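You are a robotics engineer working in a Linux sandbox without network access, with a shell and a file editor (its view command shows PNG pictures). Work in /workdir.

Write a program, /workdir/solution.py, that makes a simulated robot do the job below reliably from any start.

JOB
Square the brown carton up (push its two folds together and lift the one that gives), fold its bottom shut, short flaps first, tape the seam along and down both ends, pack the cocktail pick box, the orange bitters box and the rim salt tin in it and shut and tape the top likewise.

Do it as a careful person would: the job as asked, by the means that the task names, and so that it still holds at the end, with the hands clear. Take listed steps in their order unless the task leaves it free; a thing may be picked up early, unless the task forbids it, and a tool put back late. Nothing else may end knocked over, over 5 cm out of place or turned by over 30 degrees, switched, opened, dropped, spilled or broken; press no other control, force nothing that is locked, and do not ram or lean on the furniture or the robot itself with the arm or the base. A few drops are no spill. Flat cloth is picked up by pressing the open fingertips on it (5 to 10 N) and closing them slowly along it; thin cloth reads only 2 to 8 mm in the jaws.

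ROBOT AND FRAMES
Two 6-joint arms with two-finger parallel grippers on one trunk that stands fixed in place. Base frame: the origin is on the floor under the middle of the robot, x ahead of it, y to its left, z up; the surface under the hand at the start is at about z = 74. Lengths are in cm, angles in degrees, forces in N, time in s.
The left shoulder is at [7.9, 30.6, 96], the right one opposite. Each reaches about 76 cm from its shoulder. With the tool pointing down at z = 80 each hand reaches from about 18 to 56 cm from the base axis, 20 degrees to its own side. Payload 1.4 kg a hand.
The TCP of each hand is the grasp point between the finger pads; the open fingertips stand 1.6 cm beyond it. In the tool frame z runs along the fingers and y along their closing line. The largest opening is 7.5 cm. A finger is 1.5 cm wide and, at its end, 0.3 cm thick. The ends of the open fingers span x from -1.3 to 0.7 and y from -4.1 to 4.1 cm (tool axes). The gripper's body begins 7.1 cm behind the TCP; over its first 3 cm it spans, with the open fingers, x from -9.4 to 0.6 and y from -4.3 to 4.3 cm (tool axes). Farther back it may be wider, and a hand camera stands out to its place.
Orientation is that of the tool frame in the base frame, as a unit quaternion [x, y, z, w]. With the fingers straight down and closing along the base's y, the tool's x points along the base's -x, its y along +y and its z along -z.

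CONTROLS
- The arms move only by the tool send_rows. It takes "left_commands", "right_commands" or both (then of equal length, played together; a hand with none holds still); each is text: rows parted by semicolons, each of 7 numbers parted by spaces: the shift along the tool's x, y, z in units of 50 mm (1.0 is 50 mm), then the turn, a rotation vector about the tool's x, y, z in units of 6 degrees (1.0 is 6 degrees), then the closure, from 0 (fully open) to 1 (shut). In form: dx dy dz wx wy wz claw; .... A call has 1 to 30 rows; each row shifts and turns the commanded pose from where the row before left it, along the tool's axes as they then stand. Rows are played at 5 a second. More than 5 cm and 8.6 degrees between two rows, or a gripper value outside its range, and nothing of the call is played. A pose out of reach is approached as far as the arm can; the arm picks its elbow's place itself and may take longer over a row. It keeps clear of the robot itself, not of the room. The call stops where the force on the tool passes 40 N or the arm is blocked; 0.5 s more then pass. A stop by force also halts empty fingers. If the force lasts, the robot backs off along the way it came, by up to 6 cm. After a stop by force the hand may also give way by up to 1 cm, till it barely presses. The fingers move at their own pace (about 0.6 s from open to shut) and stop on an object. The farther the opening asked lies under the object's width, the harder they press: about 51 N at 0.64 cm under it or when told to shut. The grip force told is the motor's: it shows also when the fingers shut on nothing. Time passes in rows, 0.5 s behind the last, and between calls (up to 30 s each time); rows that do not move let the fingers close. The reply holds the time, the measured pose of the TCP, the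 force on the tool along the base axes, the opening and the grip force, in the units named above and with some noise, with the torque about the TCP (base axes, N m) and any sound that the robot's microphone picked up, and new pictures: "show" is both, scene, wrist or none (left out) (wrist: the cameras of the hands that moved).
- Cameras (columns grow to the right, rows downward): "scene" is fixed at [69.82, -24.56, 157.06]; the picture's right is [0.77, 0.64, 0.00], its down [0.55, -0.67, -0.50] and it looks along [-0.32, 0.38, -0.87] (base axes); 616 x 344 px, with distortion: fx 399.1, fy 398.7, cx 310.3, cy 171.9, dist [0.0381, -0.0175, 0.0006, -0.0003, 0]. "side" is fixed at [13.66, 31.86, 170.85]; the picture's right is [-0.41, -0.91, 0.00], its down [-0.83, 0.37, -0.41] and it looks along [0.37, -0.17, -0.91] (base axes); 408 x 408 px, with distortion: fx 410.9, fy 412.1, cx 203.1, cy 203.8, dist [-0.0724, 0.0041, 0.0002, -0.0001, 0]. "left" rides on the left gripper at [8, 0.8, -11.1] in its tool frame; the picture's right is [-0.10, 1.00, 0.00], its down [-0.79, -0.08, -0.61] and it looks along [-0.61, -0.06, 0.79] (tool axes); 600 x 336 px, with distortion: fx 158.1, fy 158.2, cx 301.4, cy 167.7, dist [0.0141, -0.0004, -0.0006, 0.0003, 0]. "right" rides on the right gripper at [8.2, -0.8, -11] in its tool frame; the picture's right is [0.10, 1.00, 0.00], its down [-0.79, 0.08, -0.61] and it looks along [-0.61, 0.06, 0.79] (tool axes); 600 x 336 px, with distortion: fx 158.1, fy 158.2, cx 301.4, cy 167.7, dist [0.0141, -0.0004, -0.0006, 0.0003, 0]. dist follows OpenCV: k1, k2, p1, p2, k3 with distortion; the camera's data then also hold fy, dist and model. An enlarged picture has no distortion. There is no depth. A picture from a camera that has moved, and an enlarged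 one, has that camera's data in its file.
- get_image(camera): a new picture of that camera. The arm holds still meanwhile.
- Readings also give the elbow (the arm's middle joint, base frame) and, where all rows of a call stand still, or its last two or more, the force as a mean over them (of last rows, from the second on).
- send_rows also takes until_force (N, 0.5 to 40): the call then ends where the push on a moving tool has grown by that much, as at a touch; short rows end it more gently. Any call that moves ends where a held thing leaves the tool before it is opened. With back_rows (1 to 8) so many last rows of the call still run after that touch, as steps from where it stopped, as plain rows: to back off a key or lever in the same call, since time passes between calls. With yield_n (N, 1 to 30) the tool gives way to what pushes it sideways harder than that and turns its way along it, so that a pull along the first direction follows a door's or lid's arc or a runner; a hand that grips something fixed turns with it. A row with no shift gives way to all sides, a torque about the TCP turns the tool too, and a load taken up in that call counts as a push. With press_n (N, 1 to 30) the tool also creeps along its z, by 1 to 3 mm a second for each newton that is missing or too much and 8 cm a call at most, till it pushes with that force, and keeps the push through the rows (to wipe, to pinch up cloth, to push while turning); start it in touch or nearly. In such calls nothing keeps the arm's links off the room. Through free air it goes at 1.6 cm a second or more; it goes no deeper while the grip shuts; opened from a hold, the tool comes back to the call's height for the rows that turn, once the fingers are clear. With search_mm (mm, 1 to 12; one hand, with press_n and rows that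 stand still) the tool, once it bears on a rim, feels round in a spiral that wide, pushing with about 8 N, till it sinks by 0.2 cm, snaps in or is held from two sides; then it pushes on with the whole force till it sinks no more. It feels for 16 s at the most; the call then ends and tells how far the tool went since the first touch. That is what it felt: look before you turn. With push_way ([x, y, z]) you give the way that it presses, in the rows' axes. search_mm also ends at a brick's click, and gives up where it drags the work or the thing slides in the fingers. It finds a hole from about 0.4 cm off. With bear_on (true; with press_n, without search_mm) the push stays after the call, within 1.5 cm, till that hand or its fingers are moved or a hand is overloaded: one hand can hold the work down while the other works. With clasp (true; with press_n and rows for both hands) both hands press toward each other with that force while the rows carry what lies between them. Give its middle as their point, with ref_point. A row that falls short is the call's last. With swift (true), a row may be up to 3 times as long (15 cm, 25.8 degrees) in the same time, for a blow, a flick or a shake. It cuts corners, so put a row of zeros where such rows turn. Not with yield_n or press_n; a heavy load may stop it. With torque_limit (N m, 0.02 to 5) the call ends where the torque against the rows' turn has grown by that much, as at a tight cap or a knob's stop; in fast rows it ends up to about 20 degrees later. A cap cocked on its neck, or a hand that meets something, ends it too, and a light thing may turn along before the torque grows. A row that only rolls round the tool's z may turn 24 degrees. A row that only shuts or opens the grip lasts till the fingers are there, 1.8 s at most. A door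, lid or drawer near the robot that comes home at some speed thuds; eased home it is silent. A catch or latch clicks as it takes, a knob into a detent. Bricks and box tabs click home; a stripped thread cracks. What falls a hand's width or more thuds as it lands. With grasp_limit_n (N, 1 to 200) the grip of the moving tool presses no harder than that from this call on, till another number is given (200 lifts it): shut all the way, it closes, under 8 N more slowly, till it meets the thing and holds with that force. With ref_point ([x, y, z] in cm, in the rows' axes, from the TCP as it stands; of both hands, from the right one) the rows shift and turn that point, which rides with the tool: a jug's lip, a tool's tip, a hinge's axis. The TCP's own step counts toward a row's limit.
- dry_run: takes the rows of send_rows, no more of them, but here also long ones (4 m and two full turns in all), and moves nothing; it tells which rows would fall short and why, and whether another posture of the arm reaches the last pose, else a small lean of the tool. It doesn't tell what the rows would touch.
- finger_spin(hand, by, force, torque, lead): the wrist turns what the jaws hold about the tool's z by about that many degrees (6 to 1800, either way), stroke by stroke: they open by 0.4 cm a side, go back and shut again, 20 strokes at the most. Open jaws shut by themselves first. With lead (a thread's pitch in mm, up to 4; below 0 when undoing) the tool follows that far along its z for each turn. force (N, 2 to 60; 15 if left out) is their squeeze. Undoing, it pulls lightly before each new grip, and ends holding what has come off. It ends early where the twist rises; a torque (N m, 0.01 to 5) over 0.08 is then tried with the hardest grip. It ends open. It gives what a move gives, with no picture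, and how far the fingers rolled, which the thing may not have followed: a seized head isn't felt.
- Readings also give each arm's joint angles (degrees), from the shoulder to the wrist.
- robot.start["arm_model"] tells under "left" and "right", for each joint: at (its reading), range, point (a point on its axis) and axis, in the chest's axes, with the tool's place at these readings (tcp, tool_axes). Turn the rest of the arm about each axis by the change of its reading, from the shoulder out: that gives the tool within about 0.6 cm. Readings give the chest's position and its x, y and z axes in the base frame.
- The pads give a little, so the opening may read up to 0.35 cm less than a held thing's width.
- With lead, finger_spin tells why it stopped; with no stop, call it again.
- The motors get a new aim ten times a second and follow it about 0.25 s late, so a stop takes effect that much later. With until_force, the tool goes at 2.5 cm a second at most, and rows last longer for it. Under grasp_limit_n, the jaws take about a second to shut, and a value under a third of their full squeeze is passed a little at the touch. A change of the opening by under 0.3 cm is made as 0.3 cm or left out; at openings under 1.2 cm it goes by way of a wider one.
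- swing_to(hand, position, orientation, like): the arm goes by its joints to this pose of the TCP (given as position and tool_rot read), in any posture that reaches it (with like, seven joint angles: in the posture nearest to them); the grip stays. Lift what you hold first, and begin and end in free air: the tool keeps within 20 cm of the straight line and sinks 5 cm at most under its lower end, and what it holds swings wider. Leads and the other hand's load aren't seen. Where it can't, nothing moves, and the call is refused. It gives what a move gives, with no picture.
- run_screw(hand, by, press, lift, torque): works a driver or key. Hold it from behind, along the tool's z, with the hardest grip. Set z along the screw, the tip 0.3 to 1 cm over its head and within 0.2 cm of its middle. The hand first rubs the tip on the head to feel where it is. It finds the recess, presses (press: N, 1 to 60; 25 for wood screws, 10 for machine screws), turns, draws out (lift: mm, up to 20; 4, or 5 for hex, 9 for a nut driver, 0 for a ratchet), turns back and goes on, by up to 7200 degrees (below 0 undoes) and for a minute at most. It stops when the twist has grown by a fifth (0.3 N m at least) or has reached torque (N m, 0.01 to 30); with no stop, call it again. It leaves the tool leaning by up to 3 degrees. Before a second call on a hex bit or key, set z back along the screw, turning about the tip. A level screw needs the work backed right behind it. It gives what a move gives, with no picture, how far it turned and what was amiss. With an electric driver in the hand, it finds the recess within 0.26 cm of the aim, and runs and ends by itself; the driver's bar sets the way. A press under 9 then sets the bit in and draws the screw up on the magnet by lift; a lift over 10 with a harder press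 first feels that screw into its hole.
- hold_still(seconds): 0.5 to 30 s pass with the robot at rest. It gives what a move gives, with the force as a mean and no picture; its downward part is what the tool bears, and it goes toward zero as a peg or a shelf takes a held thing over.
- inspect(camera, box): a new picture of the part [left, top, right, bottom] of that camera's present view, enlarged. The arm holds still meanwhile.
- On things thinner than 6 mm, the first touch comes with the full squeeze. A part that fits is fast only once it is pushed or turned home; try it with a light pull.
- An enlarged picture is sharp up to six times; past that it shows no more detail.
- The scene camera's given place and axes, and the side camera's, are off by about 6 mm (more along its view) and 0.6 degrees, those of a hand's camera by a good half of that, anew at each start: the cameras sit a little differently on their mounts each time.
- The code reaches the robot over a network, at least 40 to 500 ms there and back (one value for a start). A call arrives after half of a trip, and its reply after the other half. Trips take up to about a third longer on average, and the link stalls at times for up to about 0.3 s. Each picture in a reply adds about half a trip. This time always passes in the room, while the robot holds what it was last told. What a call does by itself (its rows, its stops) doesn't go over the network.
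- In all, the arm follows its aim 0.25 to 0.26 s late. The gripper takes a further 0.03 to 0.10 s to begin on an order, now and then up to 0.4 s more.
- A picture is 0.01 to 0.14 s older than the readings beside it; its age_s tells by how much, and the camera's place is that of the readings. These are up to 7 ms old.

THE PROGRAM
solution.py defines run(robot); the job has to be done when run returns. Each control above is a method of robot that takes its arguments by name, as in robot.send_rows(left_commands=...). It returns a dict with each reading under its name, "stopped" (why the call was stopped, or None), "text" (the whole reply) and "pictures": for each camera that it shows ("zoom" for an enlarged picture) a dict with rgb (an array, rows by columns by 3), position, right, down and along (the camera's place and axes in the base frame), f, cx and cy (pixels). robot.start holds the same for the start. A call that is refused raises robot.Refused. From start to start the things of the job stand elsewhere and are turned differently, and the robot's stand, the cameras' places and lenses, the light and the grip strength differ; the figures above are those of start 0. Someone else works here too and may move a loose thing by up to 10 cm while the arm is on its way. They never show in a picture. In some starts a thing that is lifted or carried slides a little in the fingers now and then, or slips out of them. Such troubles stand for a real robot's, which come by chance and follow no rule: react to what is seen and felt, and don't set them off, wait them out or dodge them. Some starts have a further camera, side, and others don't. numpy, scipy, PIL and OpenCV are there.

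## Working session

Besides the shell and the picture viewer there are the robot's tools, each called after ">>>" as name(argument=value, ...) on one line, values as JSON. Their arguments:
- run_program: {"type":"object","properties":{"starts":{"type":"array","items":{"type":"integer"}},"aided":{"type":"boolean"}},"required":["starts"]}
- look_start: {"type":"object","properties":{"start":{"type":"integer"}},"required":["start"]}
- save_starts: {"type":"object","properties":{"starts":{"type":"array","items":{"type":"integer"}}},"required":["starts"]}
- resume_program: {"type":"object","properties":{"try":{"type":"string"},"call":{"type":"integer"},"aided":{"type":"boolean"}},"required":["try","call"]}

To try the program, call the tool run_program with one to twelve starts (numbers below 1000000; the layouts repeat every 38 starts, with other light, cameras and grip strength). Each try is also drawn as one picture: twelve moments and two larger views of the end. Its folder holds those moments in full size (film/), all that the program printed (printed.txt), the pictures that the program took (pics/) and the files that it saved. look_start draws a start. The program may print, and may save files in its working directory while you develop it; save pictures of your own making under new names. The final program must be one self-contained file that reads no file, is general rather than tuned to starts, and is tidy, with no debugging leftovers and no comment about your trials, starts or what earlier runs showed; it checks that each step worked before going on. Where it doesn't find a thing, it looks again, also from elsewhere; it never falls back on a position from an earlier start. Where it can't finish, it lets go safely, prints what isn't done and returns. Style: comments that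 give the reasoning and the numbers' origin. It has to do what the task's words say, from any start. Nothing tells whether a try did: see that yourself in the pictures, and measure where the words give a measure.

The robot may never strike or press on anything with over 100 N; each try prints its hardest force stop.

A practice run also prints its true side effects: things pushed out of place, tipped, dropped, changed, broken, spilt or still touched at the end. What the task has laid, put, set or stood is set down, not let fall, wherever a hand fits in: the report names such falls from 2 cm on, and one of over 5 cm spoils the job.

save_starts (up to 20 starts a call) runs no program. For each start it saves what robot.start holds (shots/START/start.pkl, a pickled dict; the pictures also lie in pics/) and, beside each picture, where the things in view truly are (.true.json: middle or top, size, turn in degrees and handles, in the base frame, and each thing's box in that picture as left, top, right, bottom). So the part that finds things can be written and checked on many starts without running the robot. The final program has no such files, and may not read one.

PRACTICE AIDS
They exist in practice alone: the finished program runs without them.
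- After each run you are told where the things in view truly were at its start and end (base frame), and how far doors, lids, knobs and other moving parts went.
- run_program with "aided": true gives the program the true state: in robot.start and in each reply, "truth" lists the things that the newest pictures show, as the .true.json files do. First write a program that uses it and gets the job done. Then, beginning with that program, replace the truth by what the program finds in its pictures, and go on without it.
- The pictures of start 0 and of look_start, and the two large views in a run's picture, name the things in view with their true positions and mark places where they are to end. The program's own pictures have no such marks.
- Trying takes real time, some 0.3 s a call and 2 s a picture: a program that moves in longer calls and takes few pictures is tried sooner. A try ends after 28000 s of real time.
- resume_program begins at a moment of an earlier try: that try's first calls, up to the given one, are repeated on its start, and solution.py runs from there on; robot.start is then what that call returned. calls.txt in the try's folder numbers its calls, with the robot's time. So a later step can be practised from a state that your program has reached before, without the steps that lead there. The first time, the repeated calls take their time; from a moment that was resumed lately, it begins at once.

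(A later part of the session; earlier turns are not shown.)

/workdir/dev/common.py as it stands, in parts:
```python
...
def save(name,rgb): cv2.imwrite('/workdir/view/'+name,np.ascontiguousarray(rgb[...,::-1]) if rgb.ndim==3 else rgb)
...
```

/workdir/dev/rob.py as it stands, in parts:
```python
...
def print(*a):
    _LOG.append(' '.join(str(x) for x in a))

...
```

```bash
cd /workdir/dev; ls ../runs/075_start21/cp* | xargs -n1 basename | tr '\n' ' '; sed -i "s#K=load(sys.argv\[1\]+'\*/cp_'+sys.argv\[2\]+'_\*').poses\[CARTON\]#K=(b if sys.argv[2]=='end' else load(sys.argv[1]+'*/cp_'+sys.argv[2]+'_*')).poses[CARTON]#" R; ./R 075_start21 s4 277 280; ./R 075_start21 end 642 645;  ./R 075_start21 end 674 677; ./R 075_start31 end 718 721;  ./R 075_start29 end 1353 1368; python3 - <<'E'
from lib import *
import glob
from PIL import Image
fs=[sorted(glob.glob(f'/workdir/runs/075_start{s}/pics/*zoom*.png'))[-2:] for s in (21,27,29,31)]
print(fs)
im=[Image.open(f).convert('RGB').resize((400,400)) for p in fs for f in p]
W=Image.new('RGB',(1600,800))
for i,x in enumerate(im): W.paste(x,(400*(i//2),400*(i%2)))
W.save('/workdir/view/p.png')
E
```

```text
cp_at101_101.pkl cp_at129_129.pkl cp_at158_158.pkl cp_at183_183.pkl cp_at225_225.pkl cp_at306_306.pkl cp_at338_338.pkl cp_at354_354.pkl cp_at398_398.pkl cp_at422_422.pkl cp_at447_447.pkl cp_at471_471.pkl cp_at499_499.pkl cp_at523_523.pkl cp_at546_546.pkl cp_at606_606.pkl cp_at658_658.pkl cp_at690_690.pkl cp_at728_728.pkl cp_at761_761.pkl cp_at793_793.pkl cp_at831_831.pkl cp_at864_864.pkl cp_at87_87.pkl cp_at896_896.pkl cp_s0_0.pkl cp_s1_63.pkl cp_s2_87.pkl cp_s3_206.pkl cp_s4_306.pkl cp_s5_354.pkl cp_s6_398.pkl cp_s7_422.pkl cp_s8_447.pkl cp_s9_546.pkl 277 [-14.8   0.3  -5.5] lean 8 [-4 -3 -3] L [ 0.7 -0.1 -0.7] [ 0  0 20] gun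 [ 0.5  0.3 -0.3] 90 C 39.1 1.0 86.6 
278 [-11.3   0.5  -5.4] lean 9 [-10  -2  -3] L [ 0.7 -0.1 -0.7] [ 0  0 19] gun [-0.1  0.7 -0.1] 90 C 39.1 1.0 86.6 
279 [-11.3   0.4  -0.3] lean 9 [ 0  2 -5] L [ 0.7 -0.1 -0.7] [ 0  0 19] gun [-0.2  0.6 -0.1] 90 C 39.1 1.0 86.6 rip, rip
280 [-6.9  0.   1. ] lean 6 [-3 -1  5] L [ 0.7 -0.1 -0.7] [ 0  0 20] gun [0.1 0.6 0.1] 91 C 39.1 1.1 86.6 rip, rip
642 [-14.6   0.3  -5. ] lean 9 [ 5  3 -4] L [ 0.5 -0.  -0.6] [ 0  0 20] gun [ 0.2 -2.3  0.2] 96 C 45.0 16.0 79.2 
643 [-11.2   0.5  -5.5] lean 9 [-3  0 -5] L [ 0.5 -0.  -0.6] [ 0  0 19] gun [-0.2 -2.2  0.1] 95 C 45.0 16.0 79.2 
644 [-11.2   0.5  -0.6] lean 9 [-4  0 -6] L [ 0.5 -0.  -0.6] [ 0  0 19] gun [-0.2 -2.1  0. ] 95 C 45.0 16.0 79.2 
645 [-6.5  0.1  0.9] lean 6 [-3 -1  3] L [ 0.5 -0.  -0.6] [ 0  0 19] gun [ 0.  -2.3  0.4] 96 C 45.0 16.0 79.2 
674 [-14.8   0.3  -5.1] lean 8 [ 0  0 -3] L [ 0.8 -0.1 -0.6] [ 0  0 19] gun [ 0.4  0.1 -0.3] 90 C 44.9 16.0 79.2 
675 [-11.5   0.4  -5.4] lean 9 [-10  -3  -4] L [ 0.8 -0.1 -0.6] [ 0  0 19] gun [-0.1  0.3 -0.3] 90 C 44.9 16.0 79.2 rip
676 [-11.4   0.4  -0.6] lean 8 [-3  0 -5] L [ 0.8 -0.1 -0.6] [ 0  0 19] gun [-0.2  0.4 -0.3] 90 C 44.9 16.0 79.2 snap, rip
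677 [-6.5 -0.1  1.2] lean 6 [-4 -1  7] L [ 0.8 -0.1 -0.6] [ 0  0 19] gun [0.1 0.3 0.1] 91 C 44.9 16.0 79.2 rip, rip
718 [-15.1  -0.2  -5.2] lean 17 [ 0  0 -3] L [ 0.2  0.2 -0.5] [ 0  0 21] gun [-0.   0.2  0.2] 91 C 52.3 -5.5 79.3 
719 [-11.6   0.1  -5.4] lean 17 [-6 -1 -4] L [ 0.2  0.2 -0.5] [ 0  0 20] gun [-0.5  0.2  0.2] 90 C 52.3 -5.5 79.3 rip
720 [-11.6   0.1  -0.4] lean 17 [-3  0 -5] L [ 0.2  0.3 -0.5] [ 0  0 21] gun [-0.4  0.1  0.2] 90 C 52.3 -5.5 79.2 snap, rip, rip
721 [-6.2 -0.1  0.7] lean 16 [ 0 -1  2] L [ 0.1  0.2 -0.5] [-1  0 20] gun [-0.1  0.1  0.5] 90 C 52.3 -5.5 79.2 rip, rip
1353 [-15.1  -0.2  -5.1] lean 16 [ 0  0 -2] L [ 0.2  0.  -0.6] [ 0  0 18] gun [-0.  -0.4  0.3] 90 C 48.3 6.2 79.2 
1354 [-11.2   0.1  -5.3] lean 18 [-6 -1 -4] L [ 0.2 -0.  -0.6] [ 0  0 18] gun [-0.6 -0.2  0.3] 89 C 48.3 6.3 79.2 rip
1355 [-11.2   0.1  -0.5] lean 18 [-3  0 -5] L [ 0.2 -0.  -0.6] [ 0  0 18] gun [-0.6 -0.1  0.3] 89 C 48.3 6.3 79.2 rip
1356 [-6.3 -0.2  0.7] lean 15 [-2  0  3] L [ 0.2 -0.  -0.6] [ 0  0 19] gun [-0.3 -0.2  0.6] 89 C 48.3 6.3 79.2 rip, rip
1357 [-6.3 -0.2  0.7] lean 15 [-1  0  3] L [-0.2  0.2  6.9] [ 0  0 -1] gun [-0.3 -0.2  0.6] 89 C 48.3 6.3 79.2 
1358 [-6.3 -0.2  0.7] lean 15 [0 0 3] L [ 27.7 -13.2  18.7] [ 0  0 -1] gun [-0.3 -0.2  0.6] 89 C 48.3 6.3 79.2 
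1359 [-0.8  0.1  0.5] lean -11 [-1  0  4] L [ 27.7 -13.2  18.7] [-1  0 -1] gun [-0.1 -0.1  0.8] 88 C 48.3 6.3 79.2 rip, rip, rip
1360 [ 3.7 -0.1  0.4] lean -39 [-1  2  4] L [ 27.7 -13.2  18.7] [ 0  0 -1] gun [ 0.2 -0.   0.8] 88 C 48.3 6.3 79.2 rip, rip, rip
1361 [ 8.1 -0.   0.6] lean -63 [-1  0  2] L [ 27.7 -13.2  18.7] [ 0  0 -1] gun [0.6 0.  0.4] 89 C 48.3 6.3 79.2 rip, rip
1362 [ 8.1 -0.   0.6] lean -63 [-1  0  2] L [ 27.7 -13.   18.7] [0 0 0] gun [0.6 0.  0.4] 89 C 48.3 6.3 79.2 
1363 [8.1 0.1 0.6] lean -55 [1 0 0] L [ 27.7 -13.   18.7] [0 0 0] gun [0.7 0.1 0.5] 89 C 48.3 6.3 79.2 
1364 [8.1 0.1 0.6] lean -55 [1 0 1] L [ 1.9 -5.2  3.1] [1 0 0] gun [0.7 0.1 0.5] 89 C 48.3 6.3 79.2 
1365 [8.1 0.1 0.6] lean -55 [0 0 1] L [ 1.7 -5.2 -0.1] [ 0  0 24] gun [0.7 0.1 0.5] 89 C 48.3 6.3 79.2 
1366 [11.2  0.2 -2.2] lean -57 [ 2  0 -2] L [ 1.7 -5.2 -0.1] [ 0  0 23] gun [1.  0.1 0.3] 89 C 48.3 6.3 79.2 rip, rip
1367 [11.2  0.3 -5.1] lean -57 [ 2  0 -2] L [ 1.7 -5.2 -0.1] [ 0  0 23] gun [1.  0.1 0.3] 89 C 48.3 6.3 79.2 rip
1368 [15.5 -0.3 -5.3] lean -26 [ 0  1 -4] L [ 1.7 -5.2 -0.1] [ 0  1 23] gun [0.4 0.1 0.4] 89 C 48.3 6.3 79.2 snap
[['/workdir/runs/075_start21/pics/967_zoom.png', '/workdir/runs/075_start21/pics/969_zoom.png'], ['/workdir/runs/075_start27/pics/1210_zoom.png', '/workdir/runs/075_start27/pics/1212_zoom.png'], ['/workdir/runs/075_start29/pics/1440_zoom.png', '/workdir/runs/075_start29/pics/1442_zoom.png'], ['/workdir/runs/075_start31/pics/839_zoom.png', '/workdir/runs/075_start31/pics/841_zoom.png']]
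```

View /workdir/view/p.png

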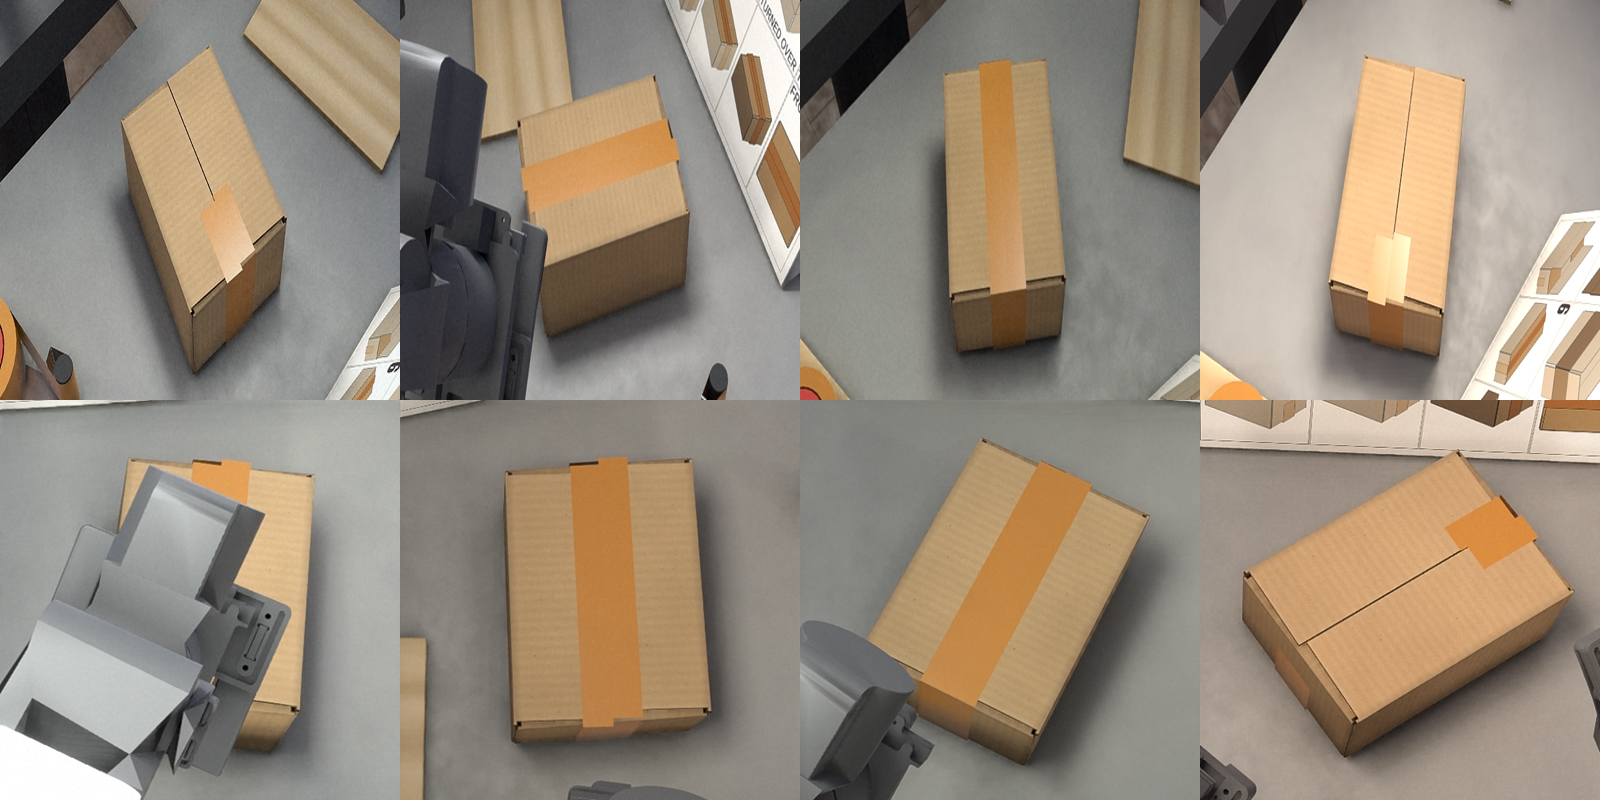

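```bash
cd /workdir/dev; cat C; ./C 075_start21 586 593; for s in 26:471:567 30:449:625; do IFS=: read n a b <<< $s; echo == $n; ./G 075_start$n 400 | awk -v a=$a -v b=$b '$1+0>=a && $1+0<=b' | sed -E 's/ b [-0-9 ]+ t / t /' | cut -c1-125 | awk '!/follow/ || NR%2==0' | head -70; done
```

```text
#!/usr/bin/env python3
"""C run from to: hands' tips and carton truth per call"""
import sys;sys.path.insert(0,'/workdir/dev')
from lib import *
calls,_=pickle.load(open(sorted(glob.glob('/workdir/runs/'+sys.argv[1]+'*/calls.pkl'))[-1],'rb'));b=load(sys.argv[1]+'*/end.pkl')
np.set_printoptions(precision=1)
for n,k,r in calls:
    if 'left_position' not in r or not int(sys.argv[2])<=n<=int(sys.argv[3]): continue
    b.rig.reply=r;T={t['name']:t for t in r.get('truth',[])};c=T.get('brown carton',{})
    a = lambda k: '%d' % round(T['brown carton ' + k]['now']) if 'brown carton ' + k in T else '-'
    f=lambda v:','.join('%.1f'%x for x in v)
    print(n,*[x for h in HANDS for x in (f(at(b.rig.tool(h),TIP)),'F%d,%d,%d'%tuple(r[h+'_ft_force']))],'C',f(c.get('centre',[])),'y%s t%s'%(c.get('yaw',''),c.get('tilt','')),'W'+a('left wall'),*[a(k+e+' flap') for e in(' bottom',' top') for k in ('left', 'right', 'front', 'back') if len(sys.argv)>4],(r.get('stopped') or '')[11:25])
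586 47.1,18.2,82.3 F-2,-1,1 35.7,-35.3,81.4 F0,0,-4 C 46.4,17.4,79.2 y-18.0 t90 W88 
587 45.6,10.4,92.1 F1,0,2 35.7,-35.3,81.4 F0,0,-5 C 47.3,12.1,87.7 y-34.0 t129 W88 
588 45.6,10.3,92.1 F0,1,3 65.3,1.2,111.0 F-5,-2,-4 C 47.3,12.1,87.7 y-34.0 t129 W88 
589 45.5,10.3,92.0 F1,0,1 65.5,4.7,99.5 F-3,-1,-3 C 47.3,11.8,87.4 y-36.0 t127 W88 
590 45.8,10.2,92.4 F0,1,1 65.5,4.7,99.5 F-2,-1,-3 C 46.9,8.2,88.1 y-42.0 t132 W88 
== 26
471 look [8.6] [-0.1 0.1] 92.42 [] 1.6 |C 46.8 5.3 79.2 y -99.0 t 90 W 88 t 0 0 1 0
471 packed rim salt tin [ 0.5 -0.3 -0.3] 0.57 29 69.1
471 == s8 fold its top shut 1108s cpu 77
471 fold it 1.00 
478 look [8.3] [-0. 0.1] 92.71 [] 1.6 |C 46.8 5.3 79.2 y -99.0 t 90 W 88 t 0 0 1 0
480 follow 2 [0.4 0. ] [0.3 0. ] |C 46.8 5.3 79.2 y -99.0 t 90 W 88 t 1 0 1 0
482 follow 4 [0.2 0.9] [0.2 1.1] |C 46.8 5.3 79.2 y -99.0 t 90 W 88 t 23 0 1 0
484 follow 6 [0.2 1.1] [0.1 1.6] |C 46.7 5.1 79.2 y -99.0 t 90 W 88 t 49 0 1 0
486 follow 8 [0.3 1. ] [0.3 1.6] |C 46.7 5.1 79.2 y -99.0 t 90 W 88 t 77 0 1 0
488 follow 10 [0.4 1.6] [0.1 0.7] |C 46.7 5.1 79.2 y -99.0 t 90 W 88 t 103 0 1 0
490 |C 46.7 5.1 79.2 y -99.0 t 90 W 88 t 121 0 1 0
495 look [8.5 9.3 8.7 8.5 9.3 8.7] [ 0.1 -0.3] 92.84 [67.3] 1.6 |C 46.7 5.1 79.2 y -99.0 t 90 W 88 t 72 0 1 0
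495 fold it 0.60 
502 look [8.5] [0. 0.] 92.70 [] 1.7 |C 46.7 5.1 79.2 y -99.0 t 90 W 88 t 72 0 1 0
504 follow 2 [0.2 0. ] [0.4 0. ] |C 46.7 5.1 79.2 y -98.0 t 90 W 88 t 72 1 1 0
506 follow 4 [0.1 0.7] [0.5 1. ] |C 46.7 5.1 79.2 y -99.0 t 90 W 88 t 72 21 1 0
508 follow 6 [0.1 1.1] [0.2 0.7] |C 46.7 5.1 79.2 y -99.0 t 90 W 88 t 72 50 1 0
510 follow 8 [0.1 1.4] [0.2 0.8] |C 46.7 5.1 79.2 y -99.0 t 90 W 88 t 72 76 1 0
512 follow 10 [0.1 1.4] [0.1 1.6] |C 46.7 5.1 79.2 y -99.0 t 90 W 88 t 72 100 1 0
514 follow 12 [0.1 1.5] [0.2 1.5] |C 46.7 4.9 79.2 y -98.0 t 90 W 88 t 72 120 1 0
516 follow 14 [0.1 1.7] [0.4 2.2] |C 46.6 5.0 79.2 y -98.0 t 90 W 88 t 72 147 1 0
517 |C 46.6 5.0 79.2 y -98.0 t 90 W 88 t 72 147 1 0
522 look [8.8 9.2 8.9 8.8 9.2 8.9] [-0.3 -0.4] 92.47 [82.7] 1.7 |C 46.5 4.9 79.2 y -97.0 t 90 W 88 t 72 88 1 0
522 fold it 1.00 
530 look [7.8] [-0.1 0. ] 92.15 [] 1.6 |C 46.5 4.9 79.2 y -97.0 t 90 W 88 t 72 88 1 0
533 follow 3 [2.2 4.6] [1.2 0.5] |C 46.6 4.5 79.2 y -97.0 t 90 W 88 t 79 88 4 0
535 follow 5 [ 1.7 12.9] [2.5 4.1] |C 47.1 4.2 79.2 y -94.0 t 90 W 91 t 90 88 59 0
535 BLOCKED the left hand is held back |C 47.1 4.2 79.2 y -94.0 t 90 W 91 t 90 88 59 0
543 look [8.8 7.8 8.8 6.8 9.3 8.8] [ 1. -0.8] 88.13 [33.3] 1.6 |C 47.4 3.8 79.2 y -95.0 t 90 W 91 t 83 88 32 0
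543 fold it 0.56 
550 look [7.8] [0. 0.] 88.73 [] 1.7 |C 47.4 3.8 79.2 y -95.0 t 90 W 91 t 83 88 32 0
553 follow 3 [0.5 1. ] [0.3 0.5] |C 47.4 3.9 79.2 y -95.0 t 90 W 91 t 83 88 32 0
555 follow 5 [0.3 2.7] [0.4 1.5] |C 47.5 4.2 79.2 y -95.0 t 90 W 91 t 83 88 32 0
557 follow 7 [0.3 3.8] [0.1 2.6] |C 47.5 4.2 79.2 y -95.0 t 90 W 91 t 83 88 32 0
559 follow 9 [0.6 2.9] [0.5 2.2] |C 47.5 4.2 79.2 y -95.0 t 90 W 91 t 89 88 32 0
561 follow 11 [0.3 2.1] [0.1 1.8] |C 47.5 4.2 79.2 y -95.0 t 90 W 91 t 116 88 32 0
562 |C 47.5 4.2 79.2 y -95.0 t 90 W 91 t 116 88 32 0
567 look [7.1 7.7 7.3 7.2 7.7 7.3] [0.1 0.3] 88.72 [70.7] 1.7 |C 47.5 4.2 79.2 y -95.0 t 90 W 91 t 82 88 32 0
567 position -1 0.20 False
567 MISHAP Trouble('the hands cannot get at the carton to fold it') begin:1443 < fold_down:1866 < <genexpr>:1884 < fold_pair:
== 30
449 look [8.5] [-0.2 0.1] 92.67 [] 0.6 |C 52.1 12.5 79.2 y -88.0 t 90 W 88 t 0 0 1 0
449 packed rim salt tin [ 0.3 -0. -0.4] 0.44 23 -86.9
449 == s8 fold its top shut 1151s cpu 59
449 fold it 1.00 
456 look [8.1] [0.1 0.1] 92.43 [] 0.5 |C 52.1 12.5 79.2 y -88.0 t 90 W 88 t 0 0 1 0
458 follow 2 [0.2 0. ] [0.4 0. ] |C 52.1 12.5 79.2 y -88.0 t 90 W 88 t 0 0 1 0
460 follow 4 [0.2 0.5] [0.2 0.8] |C 52.1 12.4 79.2 y -88.0 t 90 W 88 t 22 0 1 0
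462 follow 6 [0.4 0.8] [0.1 1.2] |C 52.1 12.2 79.2 y -88.0 t 90 W 88 t 50 0 1 0
464 follow 8 [0.3 1.1] [0.2 1.1] |C 52.2 12.1 79.2 y -88.0 t 90 W 88 t 75 0 1 0
466 follow 10 [0.1 2. ] [0.2 0.8] |C 52.2 12.1 79.2 y -88.0 t 90 W 88 t 104 0 1 0
468 |C 52.2 12.1 79.2 y -88.0 t 90 W 88 t 123 0 1 0
473 look [7.7 8.7 8. 7.7 8.7 8. ] [ 0.1 -0.4] 92.36 [69.3] 0.5 |C 52.2 12.1 79.2 y -88.0 t 90 W 88 t 74 0 1 0
473 fold it 0.69 
480 look [8.1] [0. 0.] 92.23 [] 0.5 |C 52.2 12.1 79.2 y -88.0 t 90 W 88 t 74 0 1 0
482 follow 2 [0.2 0. ] [0.2 0. ] |C 52.2 12.1 79.2 y -88.0 t 90 W 88 t 74 0 1 0
484 follow 4 [0.1 0.7] [0.2 0.9] |C 52.2 12.1 79.2 y -88.0 t 90 W 88 t 73 21 1 0
486 follow 6 [0.1 1.3] [0.1 1.5] |C 52.3 12.3 79.2 y -88.0 t 90 W 88 t 73 46 1 0
488 follow 8 [0.2 1.5] [0.2 1.5] |C 52.3 12.3 79.2 y -88.0 t 90 W 88 t 73 72 1 0
490 follow 10 [0.2 0.8] [0.1 2. ] |C 52.3 12.3 79.2 y -88.0 t 90 W 88 t 73 96 1 0
492 follow 12 [0.1 0.3] [0.7 2.8] |C 52.2 11.9 79.2 y -87.0 t 90 W 88 t 73 125 1 0
494 follow 14 [0.1 0.1] [0.5 4.7] |C 52.1 11.8 79.2 y -87.0 t 90 W 88 t 73 145 1 0
495 |C 52.1 11.8 79.2 y -87.0 t 90 W 88 t 73 145 1 0
500 look [7.5 8.2 7.6 7.5 8. 7.6] [-0.2 -0.6] 92.21 [98.2] 0.5 |C 52.0 11.7 79.2 y -86.0 t 90 W 88 t 73 87 1 0
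500 fold it 1.00 
508 look [7.2] [-0.1 -0. ] 92.78 [] 0.6 |C 52.0 11.7 79.2 y -86.0 t 90 W 88 t 73 87 1 0
511 follow 3 [2.1 4.8] [0.3 1. ] |C 51.9 11.7 79.2 y -86.0 t 90 W 88 t 86 87 1 9
513 follow 5 [ 1.4 12.5] [0.7 2.1] |C 51.9 11.7 79.2 y -86.0 t 90 W 88 t 90 88 1 27
513 BLOCKED the left hand is held back |C 51.9 11.7 79.2 y -86.0 t 90 W 88 t 90 88 1 27
521 look [7.1 6.6 7. 7.1 6.6 7. ] [ 1. -0.6] 92.13 [12.5] 0.4 |C 52.7 11.7 79.2 y -82.0 t 90 W 88 t 74 88 1 13
521 fold it 1.00 
528 look [7.6] [0. 0.] 91.96 [] 0.4 |C 52.7 11.7 79.2 y -82.0 t 90 W 88 t 74 88 1 13
531 follow 3 [0.3 0.7] [0.3 0.9] |C 52.7 11.7 79.2 y -82.0 t 90 W 88 t 73 88 1 13
533 follow 5 [0.4 1.3] [0.3 1.3] |C 52.7 11.7 79.2 y -82.0 t 90 W 88 t 73 88 1 13
535 follow 7 [0.1 2.2] [0.1 2. ] |C 52.7 11.7 79.2 y -82.0 t 90 W 88 t 73 88 1 13
537 follow 9 [0.5 1.1] [0.5 1.7] |C 52.7 11.7 79.2 y -82.0 t 90 W 88 t 90 88 1 13
539 follow 11 [0.4 0.7] [0.1 1.7] |C 52.7 11.7 79.2 y -82.0 t 90 W 88 t 123 88 1 13
540 |C 52.7 11.7 79.2 y -82.0 t 90 W 88 t 123 88 1 13
545 look [7.4 7.9 7.4 7.4 7.9 7.4] [-0. 0.] 92.73 [73.1] 0.5 |C 52.7 11.7 79.2 y -82.0 t 90 W 88 t 74 88 1 13
545 position 0.29 0.37 (([47., 9.]), 18, 8)
545 fold it 0.29 
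553 look [7.9] [ 0. -0.1] 93.14 [] 0.5 |C 52.7 11.7 79.2 y -82.0 t 90 W 88 t 74 88 1 13
555 follow 2 [0.2 0. ] [0.4 0. ] |C 52.7 11.7 79.2 y -82.0 t 90 W 88 t 74 88 1 13
557 follow 4 [0.3 0.7] [0.5 1.3] |C 52.9 11.5 79.2 y -82.0 t 90 W 88 t 74 88 1 13
559 follow 6 [0.2 1.3] [0.2 2.5] |C 52.9 11.4 79.2 y -82.0 t 90 W 88 t 74 88 1 13
561 follow 8 [0.2 1.8] [0.5 3.2] |C 52.9 11.4 79.2 y -82.0 t 90 W 88 t 74 88 1 13
563 follow 10 [0.3 1. ] [0.4 4. ] |C 52.9 11.4 79.2 y -82.0 t 90 W 88 t 74 100 1 13
565 follow 12 [0.1 0.9] [0.5 4.5] |C 52.9 11.3 79.2 y -81.0 t 90 W 88 t 74 126 1 13
567 follow 14 [0.1 0.7] [0.4 5.7] |C 52.8 11.5 79.2 y -81.0 t 90 W 88 t 74 147 1 13
568 |C 52.8 11.5 79.2 y -81.0 t 90 W 88 t 74 147 1 13
573 look [7.1 7.8 7.2 7.1 7.8 7.2] [ 0. -0.6] 92.52 [92.7] 0.5 |C 52.8 11.3 79.2 y -81.0 t 90 W 88 t 74 89 1 13
573 fold it 1.00 
581 look [7.4] [-0.1 0. ] 92.13 [] 0.5 |C 52.8 11.3 79.2 y -81.0 t 90 W 88 t 74 89 1 13
584 follow 3 [2. 4.7] [0.6 1. ] |C 52.8 11.2 79.2 y -81.0 t 90 W 88 t 86 89 1 13
586 follow 5 [ 1.3 12.2] [0.9 2.4] |C 52.8 11.2 79.2 y -81.0 t 90 W 88 t 90 89 1 28
586 BLOCKED the left hand is held back |C 52.8 11.2 79.2 y -81.0 t 90 W 88 t 90 89 1 28
595 look [7.1 7.6 7.1 7.1 7.6 7.1] [ 0.7 -0.7] 92.22 [80.6] 0.4 |C 53.3 11.1 79.2 y -77.0 t 90 W 88 t 74 89 1 14
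595 fold it 0.99 
602 look [7.6] [ 1.2 -0.3] 92.14 [] 0.5 |C 54.3 11.4 79.2 y -72.0 t 90 W 88 t 74 89 1 14
602 fold it 1.00 
608 look [7.7] [0.8 0.1] 91.80 [] 0.6 |C 55.0 11.9 79.2 y -69.0 t 90 W 88 t 74 89 1 14
608 fold it 1.00 
614 look [7.6] [0.9 0.3] 92.01 [] 0.5 |C 55.7 12.7 79.2 y -65.0 t 90 W 88 t 74 89 1 14
614 fold it 1.00 
620 look [7.6] [0.9 0.2] 91.90 [] 0.5 |C 56.4 13.3 79.2 y -61.0 t 90 W 88 t 74 89 1 14
620 MISHAP Trouble('the carton does not stay put') begin:1452 < fold_down:1866 < <genexpr>:1884 < fold_pair:1884 < fold_shut:
```

```bash
cd /workdir/dev; sed -n 35,80p ../src/e_paths.py; ./C 075_start21 552 557; ./C 075_start21 567 571; ./C 075_start21 613 618; cat Y; cat t38.py
```

```text
def route(start, goal, room, wanted, random):
    """A list of postures from start to goal along which room(q) keeps up to what is wanted.

    Two random trees are grown toward each other, and the path is then shortened.
    """
    ends = np.array([start, goal])
    at_ends = np.minimum(room(ends), wanted) - .15

    def free(a, b):
        """The part of the straight way from a to b that is free. Near a tight end, less room will do."""
        q = stride(a, b)
        need = np.minimum(wanted, (at_ends + .08 * np.maximum(norm(q[:, None] - ends) - 4, 0)).min(1))
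        blocked = np.flatnonzero(room(q) < need)
        return (q[max(blocked[0] - 2, 0)], False) if len(blocked) else (b, True)

    def grow(tree, target):
        branch = min(tree, key=lambda branch: norm(branch[-1] - target))
        reached, arrived = free(branch[-1], target)
        if arrived or norm(reached - branch[-1]) > 3:
            tree.append(branch + [reached])
        return arrived

    trees = [[start]], [[goal]]
    for turn in range(500):
        mine, other = trees[::-1] if turn % 2 else trees
        if turn:
            near = mine[random.integers(len(mine))][-1]
            grow(mine, np.clip(near + random.normal(0, 25, 6) - (0, 10, 10, 0, 0, 0), LOW + 9, HIGH - 9))
        if grow(other, mine[-1][-1]):
            break
    else:
        return None
    path = trees[0][-1] + trees[1][-1][-2::-1]
    for _ in range(40 * (len(path) > 2)):
        if len(path) > 2:
            i, j = sorted(random.choice(len(path) - 1, 2, replace=False))
            a, b = [path[k] + random.random() * (path[k + 1] - path[k]) for k in (i, j)]
            if free(path[i], path[j + 1])[1]:
                path[i + 1:j + 1] = []
            elif free(a, b)[1]:
                path[i + 1:j + 1] = [a, b]
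    return path
553 41.0,20.4,82.9 F-7,14,-4 49.2,7.9,82.6 F13,-14,0 C 40.6,20.1,79.3 y33.0 t90 W87 
554 44.4,20.6,85.3 F-1,15,0 43.2,5.5,83.4 F2,-13,-3 C 44.4,20.6,81.9 y-6.0 t97 W87 
555 45.8,19.2,84.2 F3,13,0 40.0,5.1,83.9 F-2,-11,-2 C 45.8,18.9,80.8 y-24.0 t92 W87 
556 45.8,19.2,82.7 F6,15,0 40.0,5.2,82.7 F-8,-15,2 C 45.4,19.0,79.2 y-24.0 t90 W87 
557 46.5,21.9,82.2 F-1,-1,0 41.2,1.9,82.4 F2,1,0 C 45.6,19.0,79.2 y-22.0 t90 W87 
568 45.6,18.9,82.5 F7,17,-1 41.0,4.4,82.9 F-4,-17,0 C 45.4,18.8,79.2 y-20.0 t90 W87 
569 45.1,16.1,83.6 F3,20,-1 42.7,1.3,83.9 F-1,-18,-2 C 45.0,16.1,80.4 y-11.0 t91 W87 
570 45.4,16.0,82.4 F2,20,4 42.8,1.2,83.0 F-4,-20,4 C 45.1,16.0,79.2 y-12.0 t90 W87 
571 47.1,18.2,82.3 F-4,0,0 40.1,-0.7,82.3 F0,1,-2 C 46.3,17.3,79.2 y-18.0 t90 W87 
614 51.7,14.0,82.5 F5,12,-2 43.0,1.8,83.2 F-10,-15,1 C 51.7,13.9,79.3 y-39.0 t90 W88 
615 43.8,15.4,83.7 F2,18,-3 43.9,0.4,84.5 F0,-16,-1 C 43.9,15.4,80.6 y-2.0 t90 W88 
616 43.8,15.4,83.7 F1,17,-3 43.9,0.4,84.5 F0,-15,0 C 43.9,15.4,80.6 y-2.0 t90 W88 
617 43.8,15.5,82.3 F-1,17,1 44.1,0.5,83.1 F-2,-19,2 C 43.6,15.4,79.2 y-1.0 t90 W88 
618 47.5,18.6,82.2 F-2,0,0 40.4,-1.0,82.1 F0,1,0 C 45.0,16.0,79.2 y-12.0 t90 W88 
#!/usr/bin/env python3
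"""Y run from to: fingertips in the true carton's frame (x across, y along, z up the walls)"""
import sys;sys.path.insert(0,'/workdir/dev')
from lib import *
calls,_=pickle.load(open(sorted(glob.glob('/workdir/runs/'+sys.argv[1]+'/calls.pkl'))[-1],'rb'));b=load(sys.argv[1]+'/end.pkl')
np.set_printoptions(precision=1)
for n,k,r in calls:
    if 'left_position' not in r or not int(sys.argv[2])<=n<=int(sys.argv[3]) or k=='get_image': continue
    T={t['name'][13:]:t for t in r.get('truth',[]) if t['name'].startswith('brown carton')};b.rig.reply=r
    if not('left wall' in T and 'right wall' in T): print(n,'?');continue
    l,rr=T['left wall'],T['right wall'];c=(vec(*l['centre'])+rr['centre'])/2;y=unit(vec(*l['centre'])-rr['centre']);z=unit(vec(*l['axis']));z=unit(z-y*(y@z));K=pose(c,np.column_stack([np.cross(y,z),y,z]))
    print(n,'mid',c,'up',K[2,:3],*[at(inv(K)@b.rig.tool(h),TIP) for h in HANDS],'w',*[at(b.rig.tool(h),TIP) for h in HANDS],*['F%d,%d,%d'%tuple(r[h+'_ft_force']) for h in HANDS])
from lib import *
np.set_printoptions(precision=1)
def frame(r):
    T={t['name'][13:]:t for t in r.get('truth',[]) if t['name'].startswith('brown carton')}
    if not('left wall' in T and 'right wall' in T): return None
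    l,rr=T['left wall'],T['right wall'];c=(vec(*l['centre'])+rr['centre'])/2;y=unit(vec(*l['centre'])-rr['centre']);z=unit(vec(*l['axis']));z=unit(z-y*(y@z));return pose(c,np.column_stack([np.cross(y,z),y,z]))
for d in sorted(glob.glob('/workdir/runs/%s*'%sys.argv[1])):
    calls,_=pickle.load(open(d+'/calls.pkl','rb'));b=load(d.split('/')[-1]+'/end.pkl');R={n:r for n,k,r in calls}
    L=open(d+'/log.txt').read().split('\n');out=[]
    for i,l in enumerate(L):
        if ' carry it ' in l and 'MISHAP' not in l:
            ns=[int(x.split()[0]) for x in L[i+1:i+7] if x.split()[1:2]==['|C']][:2]
            if len(ns)<2 or ns[1]-ns[0]>4: continue
            P=[]
            for n in ns:
                K=frame(R[n]);b.rig.reply=R[n]
                if K is not None: P.append([inv(K)@b.rig.tool(h) for h in HANDS]+[b.rig.tool(LEFT)])
            if len(P)<2: continue
            tip=' position ' not in L[i-1];s=[norm(at(P[1][k],TIP)-at(P[0][k],TIP)) for k in (0,1)]
            p=at(P[0][0],TIP);ax=int(abs(p[1])>9)
            nrm=[-np.sign(at(P[0][k],TIP)[ax])*P[0][k][ax,:3] for k in (0,1)]
            out.append('%s%s%d,%d/%d,%d:%.1f,%.1f(%.0f)'%('T' if tip else '','LE'[ax],*[angle(n_[j],n_[2]) for n_ in nrm for j in (0,1)],*s,norm(place(P[1][2])-place(P[0][2]))))
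    if out: print(d[14:],' '.join(out[:34]))
```

```bash
cd /workdir/dev; python3 t38.py 075; for s in 27:573:760 31:567:712; do IFS=: read n a b <<< $s; echo == $n; ./G 075_start$n 400 | awk -v a=$a -v b=$b '$1+0>=a && $1+0<=b' | sed -E 's/ W [0-9]+ b [-0-9 ]+ t .*//' | cut -c1-105 | head -60; done
```

```text
075_start21 TE30,-52/-10,6:1.4,1.2(10) E27,-53/34,52:0.3,0.3(6) L31,-51/-10,6:0.2,0.2(4) L-1,-52/-10,-5:0.2,0.1(3) TE28,49/35,-53:0.3,0.8(3) TE1,-53/27,50:0.6,0.1(3) L30,-52/31,51:0.4,0.5(10) L32,-52/27,51:0.4,0.2(6) L27,-49/-10,1:0.2,0.2(3) L26,-48/-8,9:0.2,0.1(8)
075_start26 TE31,-52/-13,0:3.2,1.8(10) E29,-51/31,52:1.2,1.2(9) L30,-51/0,-12:1.1,1.1(3) L30,-51/0,13:0.6,0.5(9) TE31,49/2,-56:0.3,0.3(3) E3,-51/35,60:0.4,0.7(4) TE31,-50/28,51:1.9,2.1(3) E34,-52/25,50:1.5,1.4(10)
075_start27 TE30,-52/30,52:0.4,0.5(10) E27,-49/-4,13:0.7,0.8(10) E2,-11/4,55:0.5,1.0(8) L29,-51/-11,7:0.5,0.9(5) L-1,-53/-10,-5:0.1,0.2(2) TE29,50/33,-52:1.2,0.5(3) TE26,51/28,50:1.3,1.1(2) L30,-52/30,53:1.0,1.5(9) TL29,-50/1,55:0.7,0.8(7) TL29,-50/1,55:0.7,0.8(7) L28,-50/-10,6:0.2,0.4(1) L25,-49/-9,1:0.1,0.5(3)
075_start29 TE28,-52/-10,7:1.1,1.0(10) E27,-53/34,53:0.2,0.1(5) L30,-51/0,-12:0.2,0.3(3) L-1,-53/-10,-5:0.0,0.2(3) TE30,48/35,-54:0.6,0.5(3) TE26,49/29,-49:0.8,0.6(2) E32,-52/29,51:0.6,0.2(13) E27,-52/1,54:0.3,0.3(7) L31,-52/27,51:0.3,0.4(2) L29,-51/0,54:0.2,0.4(5) TL29,-51/0,54:0.2,0.4(5)
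075_start30 TE30,-51/6,11:0.2,0.3(10) E-3,-53/40,60:0.8,1.1(10) TE29,48/35,61:0.4,1.0(3) TE25,51/33,56:0.6,1.1(3) E3,-57/35,55:0.6,1.0(16)
075_start31 TE28,-50/-10,7:0.8,1.0(10) E-3,-52/2,55:0.2,0.2(10) TE30,49/28,53:0.7,0.9(3) TE26,51/0,52:0.3,0.2(3) TE26,50/34,56:1.1,1.0(2) L29,-51/30,51:0.2,0.2(17) L30,-51/29,51:0.5,0.3(12) L31,-52/28,51:0.3,0.2(9) L30,-51/30,51:0.1,0.1(12)
== 27
573 look [7.6 9.7 9.2 6.9 9.8 9.2] [ 0.8 -0.5] 92.14 [52.4] 0.9 |C 42.0 15.0 79.2 y 23.0 t 90
573 == s9 tape the top 1398s cpu 63
573 position -1 0.70 (([44., 6.]), 63, -247)
573 carry it 1.00 
579 look [8.8] [-0. -0.] 92.27 [] 0.9 |C 42.0 15.0 79.2 y 23.0 t 90
580 |C 42.2 14.9 79.2 y 23.0 t 90
582 |C 48.6 13.0 80.8 y -33.0 t 93
588 look [9.7 0.8] [0.2 1.5] 92.46 [] 0.8 |C 48.9 14.4 79.2 y -34.0 t 90
588 position -1 0.73 (([44., 6.]), 66, 56)
588 carry it 1.00 
594 look [9.4] [0.4 1.3] 92.62 [] 0.9 |C 49.9 15.4 79.2 y -39.0 t 90
594 carry it 1.00 
600 look [9.7] [0.6 1.2] 92.35 [] 0.8 |C 50.9 16.2 79.2 y -43.0 t 90
600 carry it 1.00 
606 look [9.5] [0.7 1. ] 92.27 [] 0.9 |C 52.0 16.9 79.3 y -47.0 t 90
606 carry it 1.00 
612 look [9.1] [0.4 0.3] 92.31 [] 0.8 |C 52.2 17.4 79.3 y -45.0 t 90
614 |C 52.2 17.4 79.2 y -45.0 t 90
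616 |C 47.0 13.6 80.2 y -11.0 t 89
622 look [8.8 1.2] [ 0.6 -0.4] 92.38 [] 0.8 |C 47.5 13.7 79.3 y -14.0 t 90
622 position -1 0.78 (([44., 6.]), 65, 75)
622 carry it 1.00 
628 look [7.1] [-0. -0.] 92.52 [] 0.9 |C 47.5 13.7 79.3 y -14.0 t 90
629 |C 47.5 13.8 79.2 y -12.0 t 90
630 |C 45.6 13.5 80.1 y -2.0 t 91
636 look [7.8 7.3] [0.7 0. ] 92.42 [] 0.8 |C 47.7 13.7 79.3 y -19.0 t 90
636 position 0.24 0.70 (([44., 9.]), 71, 71)
636 carry it 1.00 
642 look [6.4] [-0. -0.] 92.51 [] 0.8 |C 47.7 13.7 79.3 y -19.0 t 90
643 |C 47.7 13.9 79.2 y -17.0 t 90
644 |C 44.8 16.1 79.9 y 1.0 t 85
650 look [8. 7.5] [ 0.5 -0. ] 92.44 [] 0.8 |C 46.4 16.8 79.3 y -12.0 t 90
650 position -1 0.77 (([44., 9.]), 68, 78)
650 carry it 1.00 
656 look [7.2] [-0. -0.1] 92.49 [] 0.9 |C 46.4 16.8 79.3 y -12.0 t 90
657 |C 46.5 16.9 79.2 y -10.0 t 90
658 |C 44.7 16.1 80.4 y 0.0 t 90
664 look [7.8 7.3] [ 0.6 -0.1] 92.45 [] 0.8 |C 46.9 16.7 79.3 y -15.0 t 90
664 take tape gun 1.00 right
671 locate tape gun 0.86 1 0.6
675 tape it 0.24 
683 look [8.] [-0. -0.2] 91.80 [] 0.9 |C 46.9 16.7 79.3 y -15.0 t 90
685 heard rip
686 heard rip
687 heard rip, rip
689 heard snap
698 look [8. 5.8] [0. 0.1] 92.41 [] 0.8 |C 46.9 16.7 79.2 y -15.0 t 90
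698 tape ratio [np.float32(1.30), np.float32(1.02)]
698 position 0.25 0.78 (([44., 12.]), 75, 75)
698 carry it 1.00 
706 look [6.8] [0. 0.] 92.39 [] 0.8 |C 46.9 16.7 79.2 y -15.0 t 90
707 |C 46.7 16.8 79.2 y -10.0 t 90
708 BLOCKED stopped in row 4 (right hand): the force on the tool passed its limit at 40 N (the readings a
710 mend left [-0. 0.3 -0.6] [ 2.9 -1.4 -0.5]
716 look [7.8 7.3] [ 0.7 -2.9] 93.00 [] 0.9 |C 45.2 17.1 79.2 y -1.0 t 90
716 position -1 0.90 (([44., 9.]), 69, 89)
716 carry it 1.00 
722 look [6.5] [ 0. -0.] 91.50 [] 0.9 |C 45.2 17.1 79.2 y -1.0 t 90
723 |C 45.2 17.0 79.2 y 0.0 t 90
724 |C 45.3 16.3 80.4 y -1.0 t 89
== 31
567 look [7.7 9.3 8. 7.3 9.3 8.8] [ 0.9 -1.3] 92.81 [52.3] 0.2 |C 39.1 11.6 79.2 y 22.0 t 90
567 == s9 tape the top 1300s cpu 75
567 position -1 0.56 (([44., -3.]), 51, -249)
567 carry it 1.00 
574 look [8.6] [ 0. -0.] 92.57 [] 0.2 |C 39.1 11.6 79.2 y 22.0 t 90
575 |C 39.3 11.5 79.2 y 21.0 t 90
577 |C 48.4 3.4 80.1 y -38.0 t 88
583 look [8.4 1. ] [0.8 1.1] 92.40 [] 0.2 |C 49.2 4.2 79.2 y -40.0 t 90
583 position -1 0.76 (([44., -3.]), 50, 50)
583 carry it 1.00 
589 look [8.5] [0.6 1.2] 92.47 [] 0.2 |C 50.1 5.2 79.2 y -42.0 t 90
589 carry it 1.00 
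595 look [8.7] [0.6 1.2] 92.46 [] 0.2 |C 51.1 6.1 79.2 y -46.0 t 90
595 carry it 1.00 
601 look [8.9] [0.7 1.2] 92.49 [] 0.2 |C 52.1 7.0 79.2 y -48.0 t 90
601 carry it 1.00 
607 look [9.] [0.8 1.1] 92.29 [] 0.3 |C 53.1 7.8 79.2 y -52.0 t 90
607 MISHAP Trouble('the carton does not stay put') begin:1452 < carry:1513 < position:1550 < position:242
613 look [7.2] [-0.3 2.3] 92.19 [] 0.3 |C 52.7 10.3 79.2 y -51.0 t 90
613 position -1 0.78 (([44., -3.]), 49, 39)
613 carry it 1.00 
619 look [8.] [-0. 0.1] 92.16 [] 0.3 |C 52.7 10.3 79.2 y -51.0 t 90
620 |C 52.9 10.2 79.2 y -52.0 t 90
621 |C 48.2 2.9 80.3 y -38.0 t 91
627 look [ 8.1 -0.5] [1. 0.8] 92.34 [] 0.2 |C 49.4 4.0 79.3 y -39.0 t 90
627 position -1 0.71 (([44., -3.]), 51, 51)
627 carry it 1.00 
633 look [7.8] [1.1 1.4] 92.36 [] 0.2 |C 50.8 5.2 79.3 y -42.0 t 90
633 carry it 1.00 
639 look [8.2] [0.8 1.4] 92.42 [] 0.2 |C 52.0 6.3 79.3 y -46.0 t 90
639 carry it 1.00 
645 look [8.9] [0.8 1.4] 92.42 [] 0.2 |C 53.3 7.2 79.3 y -50.0 t 90
645 carry it 1.00 
651 look [8.2] [0.6 0.4] 92.23 [] 0.2 |C 53.6 7.9 79.3 y -47.0 t 90
651 MISHAP Trouble('the carton does not stay put') begin:1452 < carry:1513 < position:1550 < position:242
657 look [7.4] [ 0. -0.] 92.29 [] 0.3 |C 53.6 7.9 79.3 y -47.0 t 90
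657 position -1 1 (([44., -9.]), 43, 43)
657 carry it 1.00 
663 look [7.8] [-0. 0.] 92.23 [] 0.2 |C 53.6 7.9 79.3 y -47.0 t 90
664 |C 53.6 7.9 79.2 y -48.0 t 90
665 |C 49.0 -3.5 80.6 y -45.0 t 91
671 look [ 8.2 -0.5] [1.2 0.8] 92.30 [] 0.3 |C 50.3 -2.6 79.3 y -47.0 t 90
671 take tape gun 1.00 right
677 locate tape gun 0.75 1 0.7
681 tape it 0.70 
689 look [8.] [ 0.7 -1.3] 92.36 [] 0.2 |C 52.3 -5.5 79.3 y -62.0 t 90
689 MISHAP Trouble('the hands cannot get at the carton to tape it') begin:1443 < lay_strip:2158 < tape_se
701 look [7.2] [ 0. -0.1] 92.18 [] 0.3 |C 52.3 -5.5 79.3 y -62.0 t 90
701 take tape gun 1.00 right
706 locate tape gun 0.70 1 0.4
710 tape it 0.48 
```

```bash
cd /workdir/dev; ./C 075_start31 577 597 | awk 'length>40' | head -14; cat pics.py | head -20; grep -n "^58[4-9]\|^59[0-5]" ../runs/075_start31/calls.txt | cut -c1-100; ls ../runs/075_start31/pics | grep png | sed -n '1,3p;200,203p'
```

```text
577 48.1,3.3,83.3 F6,14,0 39.4,-8.9,84.3 F-8,-11,-2 C 48.4,3.4,80.1 y-38.0 t88 W87 
578 48.3,3.0,82.4 F9,16,4 39.8,-9.4,82.8 F-13,-17,6 C 48.5,3.3,79.2 y-37.0 t90 W87 
579 49.9,4.8,82.3 F-4,-1,2 38.1,-11.2,82.2 F1,0,0 C 49.2,4.2,79.2 y-40.0 t90 W87 
584 50.8,5.8,82.3 F-4,0,0 38.1,-11.2,82.2 F2,0,0 C 50.1,5.1,79.2 y-43.0 t90 W87 
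585 50.8,5.8,82.4 F-4,0,0 38.7,-9.9,82.6 F-1,-1,0 C 50.1,5.2,79.2 y-42.0 t90 W87 
590 51.8,6.7,82.4 F0,-1,0 38.7,-9.9,82.6 F-1,-1,0 C 51.1,6.1,79.2 y-46.0 t90 W87 
591 51.8,6.7,82.4 F0,0,0 38.8,-8.4,82.6 F0,0,2 C 51.1,6.1,79.2 y-46.0 t90 W87 
596 52.8,7.6,82.4 F-3,-1,0 38.8,-8.4,82.6 F0,0,1 C 52.1,7.0,79.2 y-48.0 t90 W87 
597 52.8,7.6,82.4 F-5,-1,0 39.1,-6.7,82.6 F0,-2,0 C 52.1,7.0,79.2 y-48.0 t90 W87 
"""pics.py run pattern [cols] [from] [to] [scale]: contact sheet of a run's pictures"""
import sys,os
from common import *
run=sys.argv[1]
if run=='last': run=sorted(os.listdir('/workdir/runs'))[-1]
fs=sorted(f for p in sys.argv[2].split(',') for f in glob.glob(f'/workdir/runs/{run}/pics/*{p}*.png') if not os.path.basename(f).startswith('000'))
a=sys.argv[3:]+[None]*4
cols=int(a[0] or 3); fs=fs[int(a[1] or 0):int(a[2] or 999)]; sc=float(a[3] or 1)
ims=[]
for f in fs:
    im=cv2.imread(f)[...,::-1].copy()
    if sc!=1: im=cv2.resize(im,None,fx=sc,fy=sc,interpolation=cv2.INTER_AREA)
    cv2.putText(im,os.path.basename(f)[:-4],(3,15),0,0.5,(255,255,0),1);ims.append(im)
save('p.png',grid(ims,cols));print(len(fs))
584:584 1120.2 s send_rows
585:585 1121.3 s send_rows
586:586 1121.4 s get_image
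587:587 1121.6 s get_image
588:588 1121.7 s get_image
589:589 1121.8 s get_image
590:590 1123.5 s send_rows
591:591 1124.7 s send_rows
592:592 1124.8 s get_image
593:593 1124.9 s get_image
594:594 1125.1 s get_image
595:595 1125.2 s get_image
000_left.png
000_right.png
000_scene.png
510_side.png
511_left.png
512_right.png
526_scene.png
```

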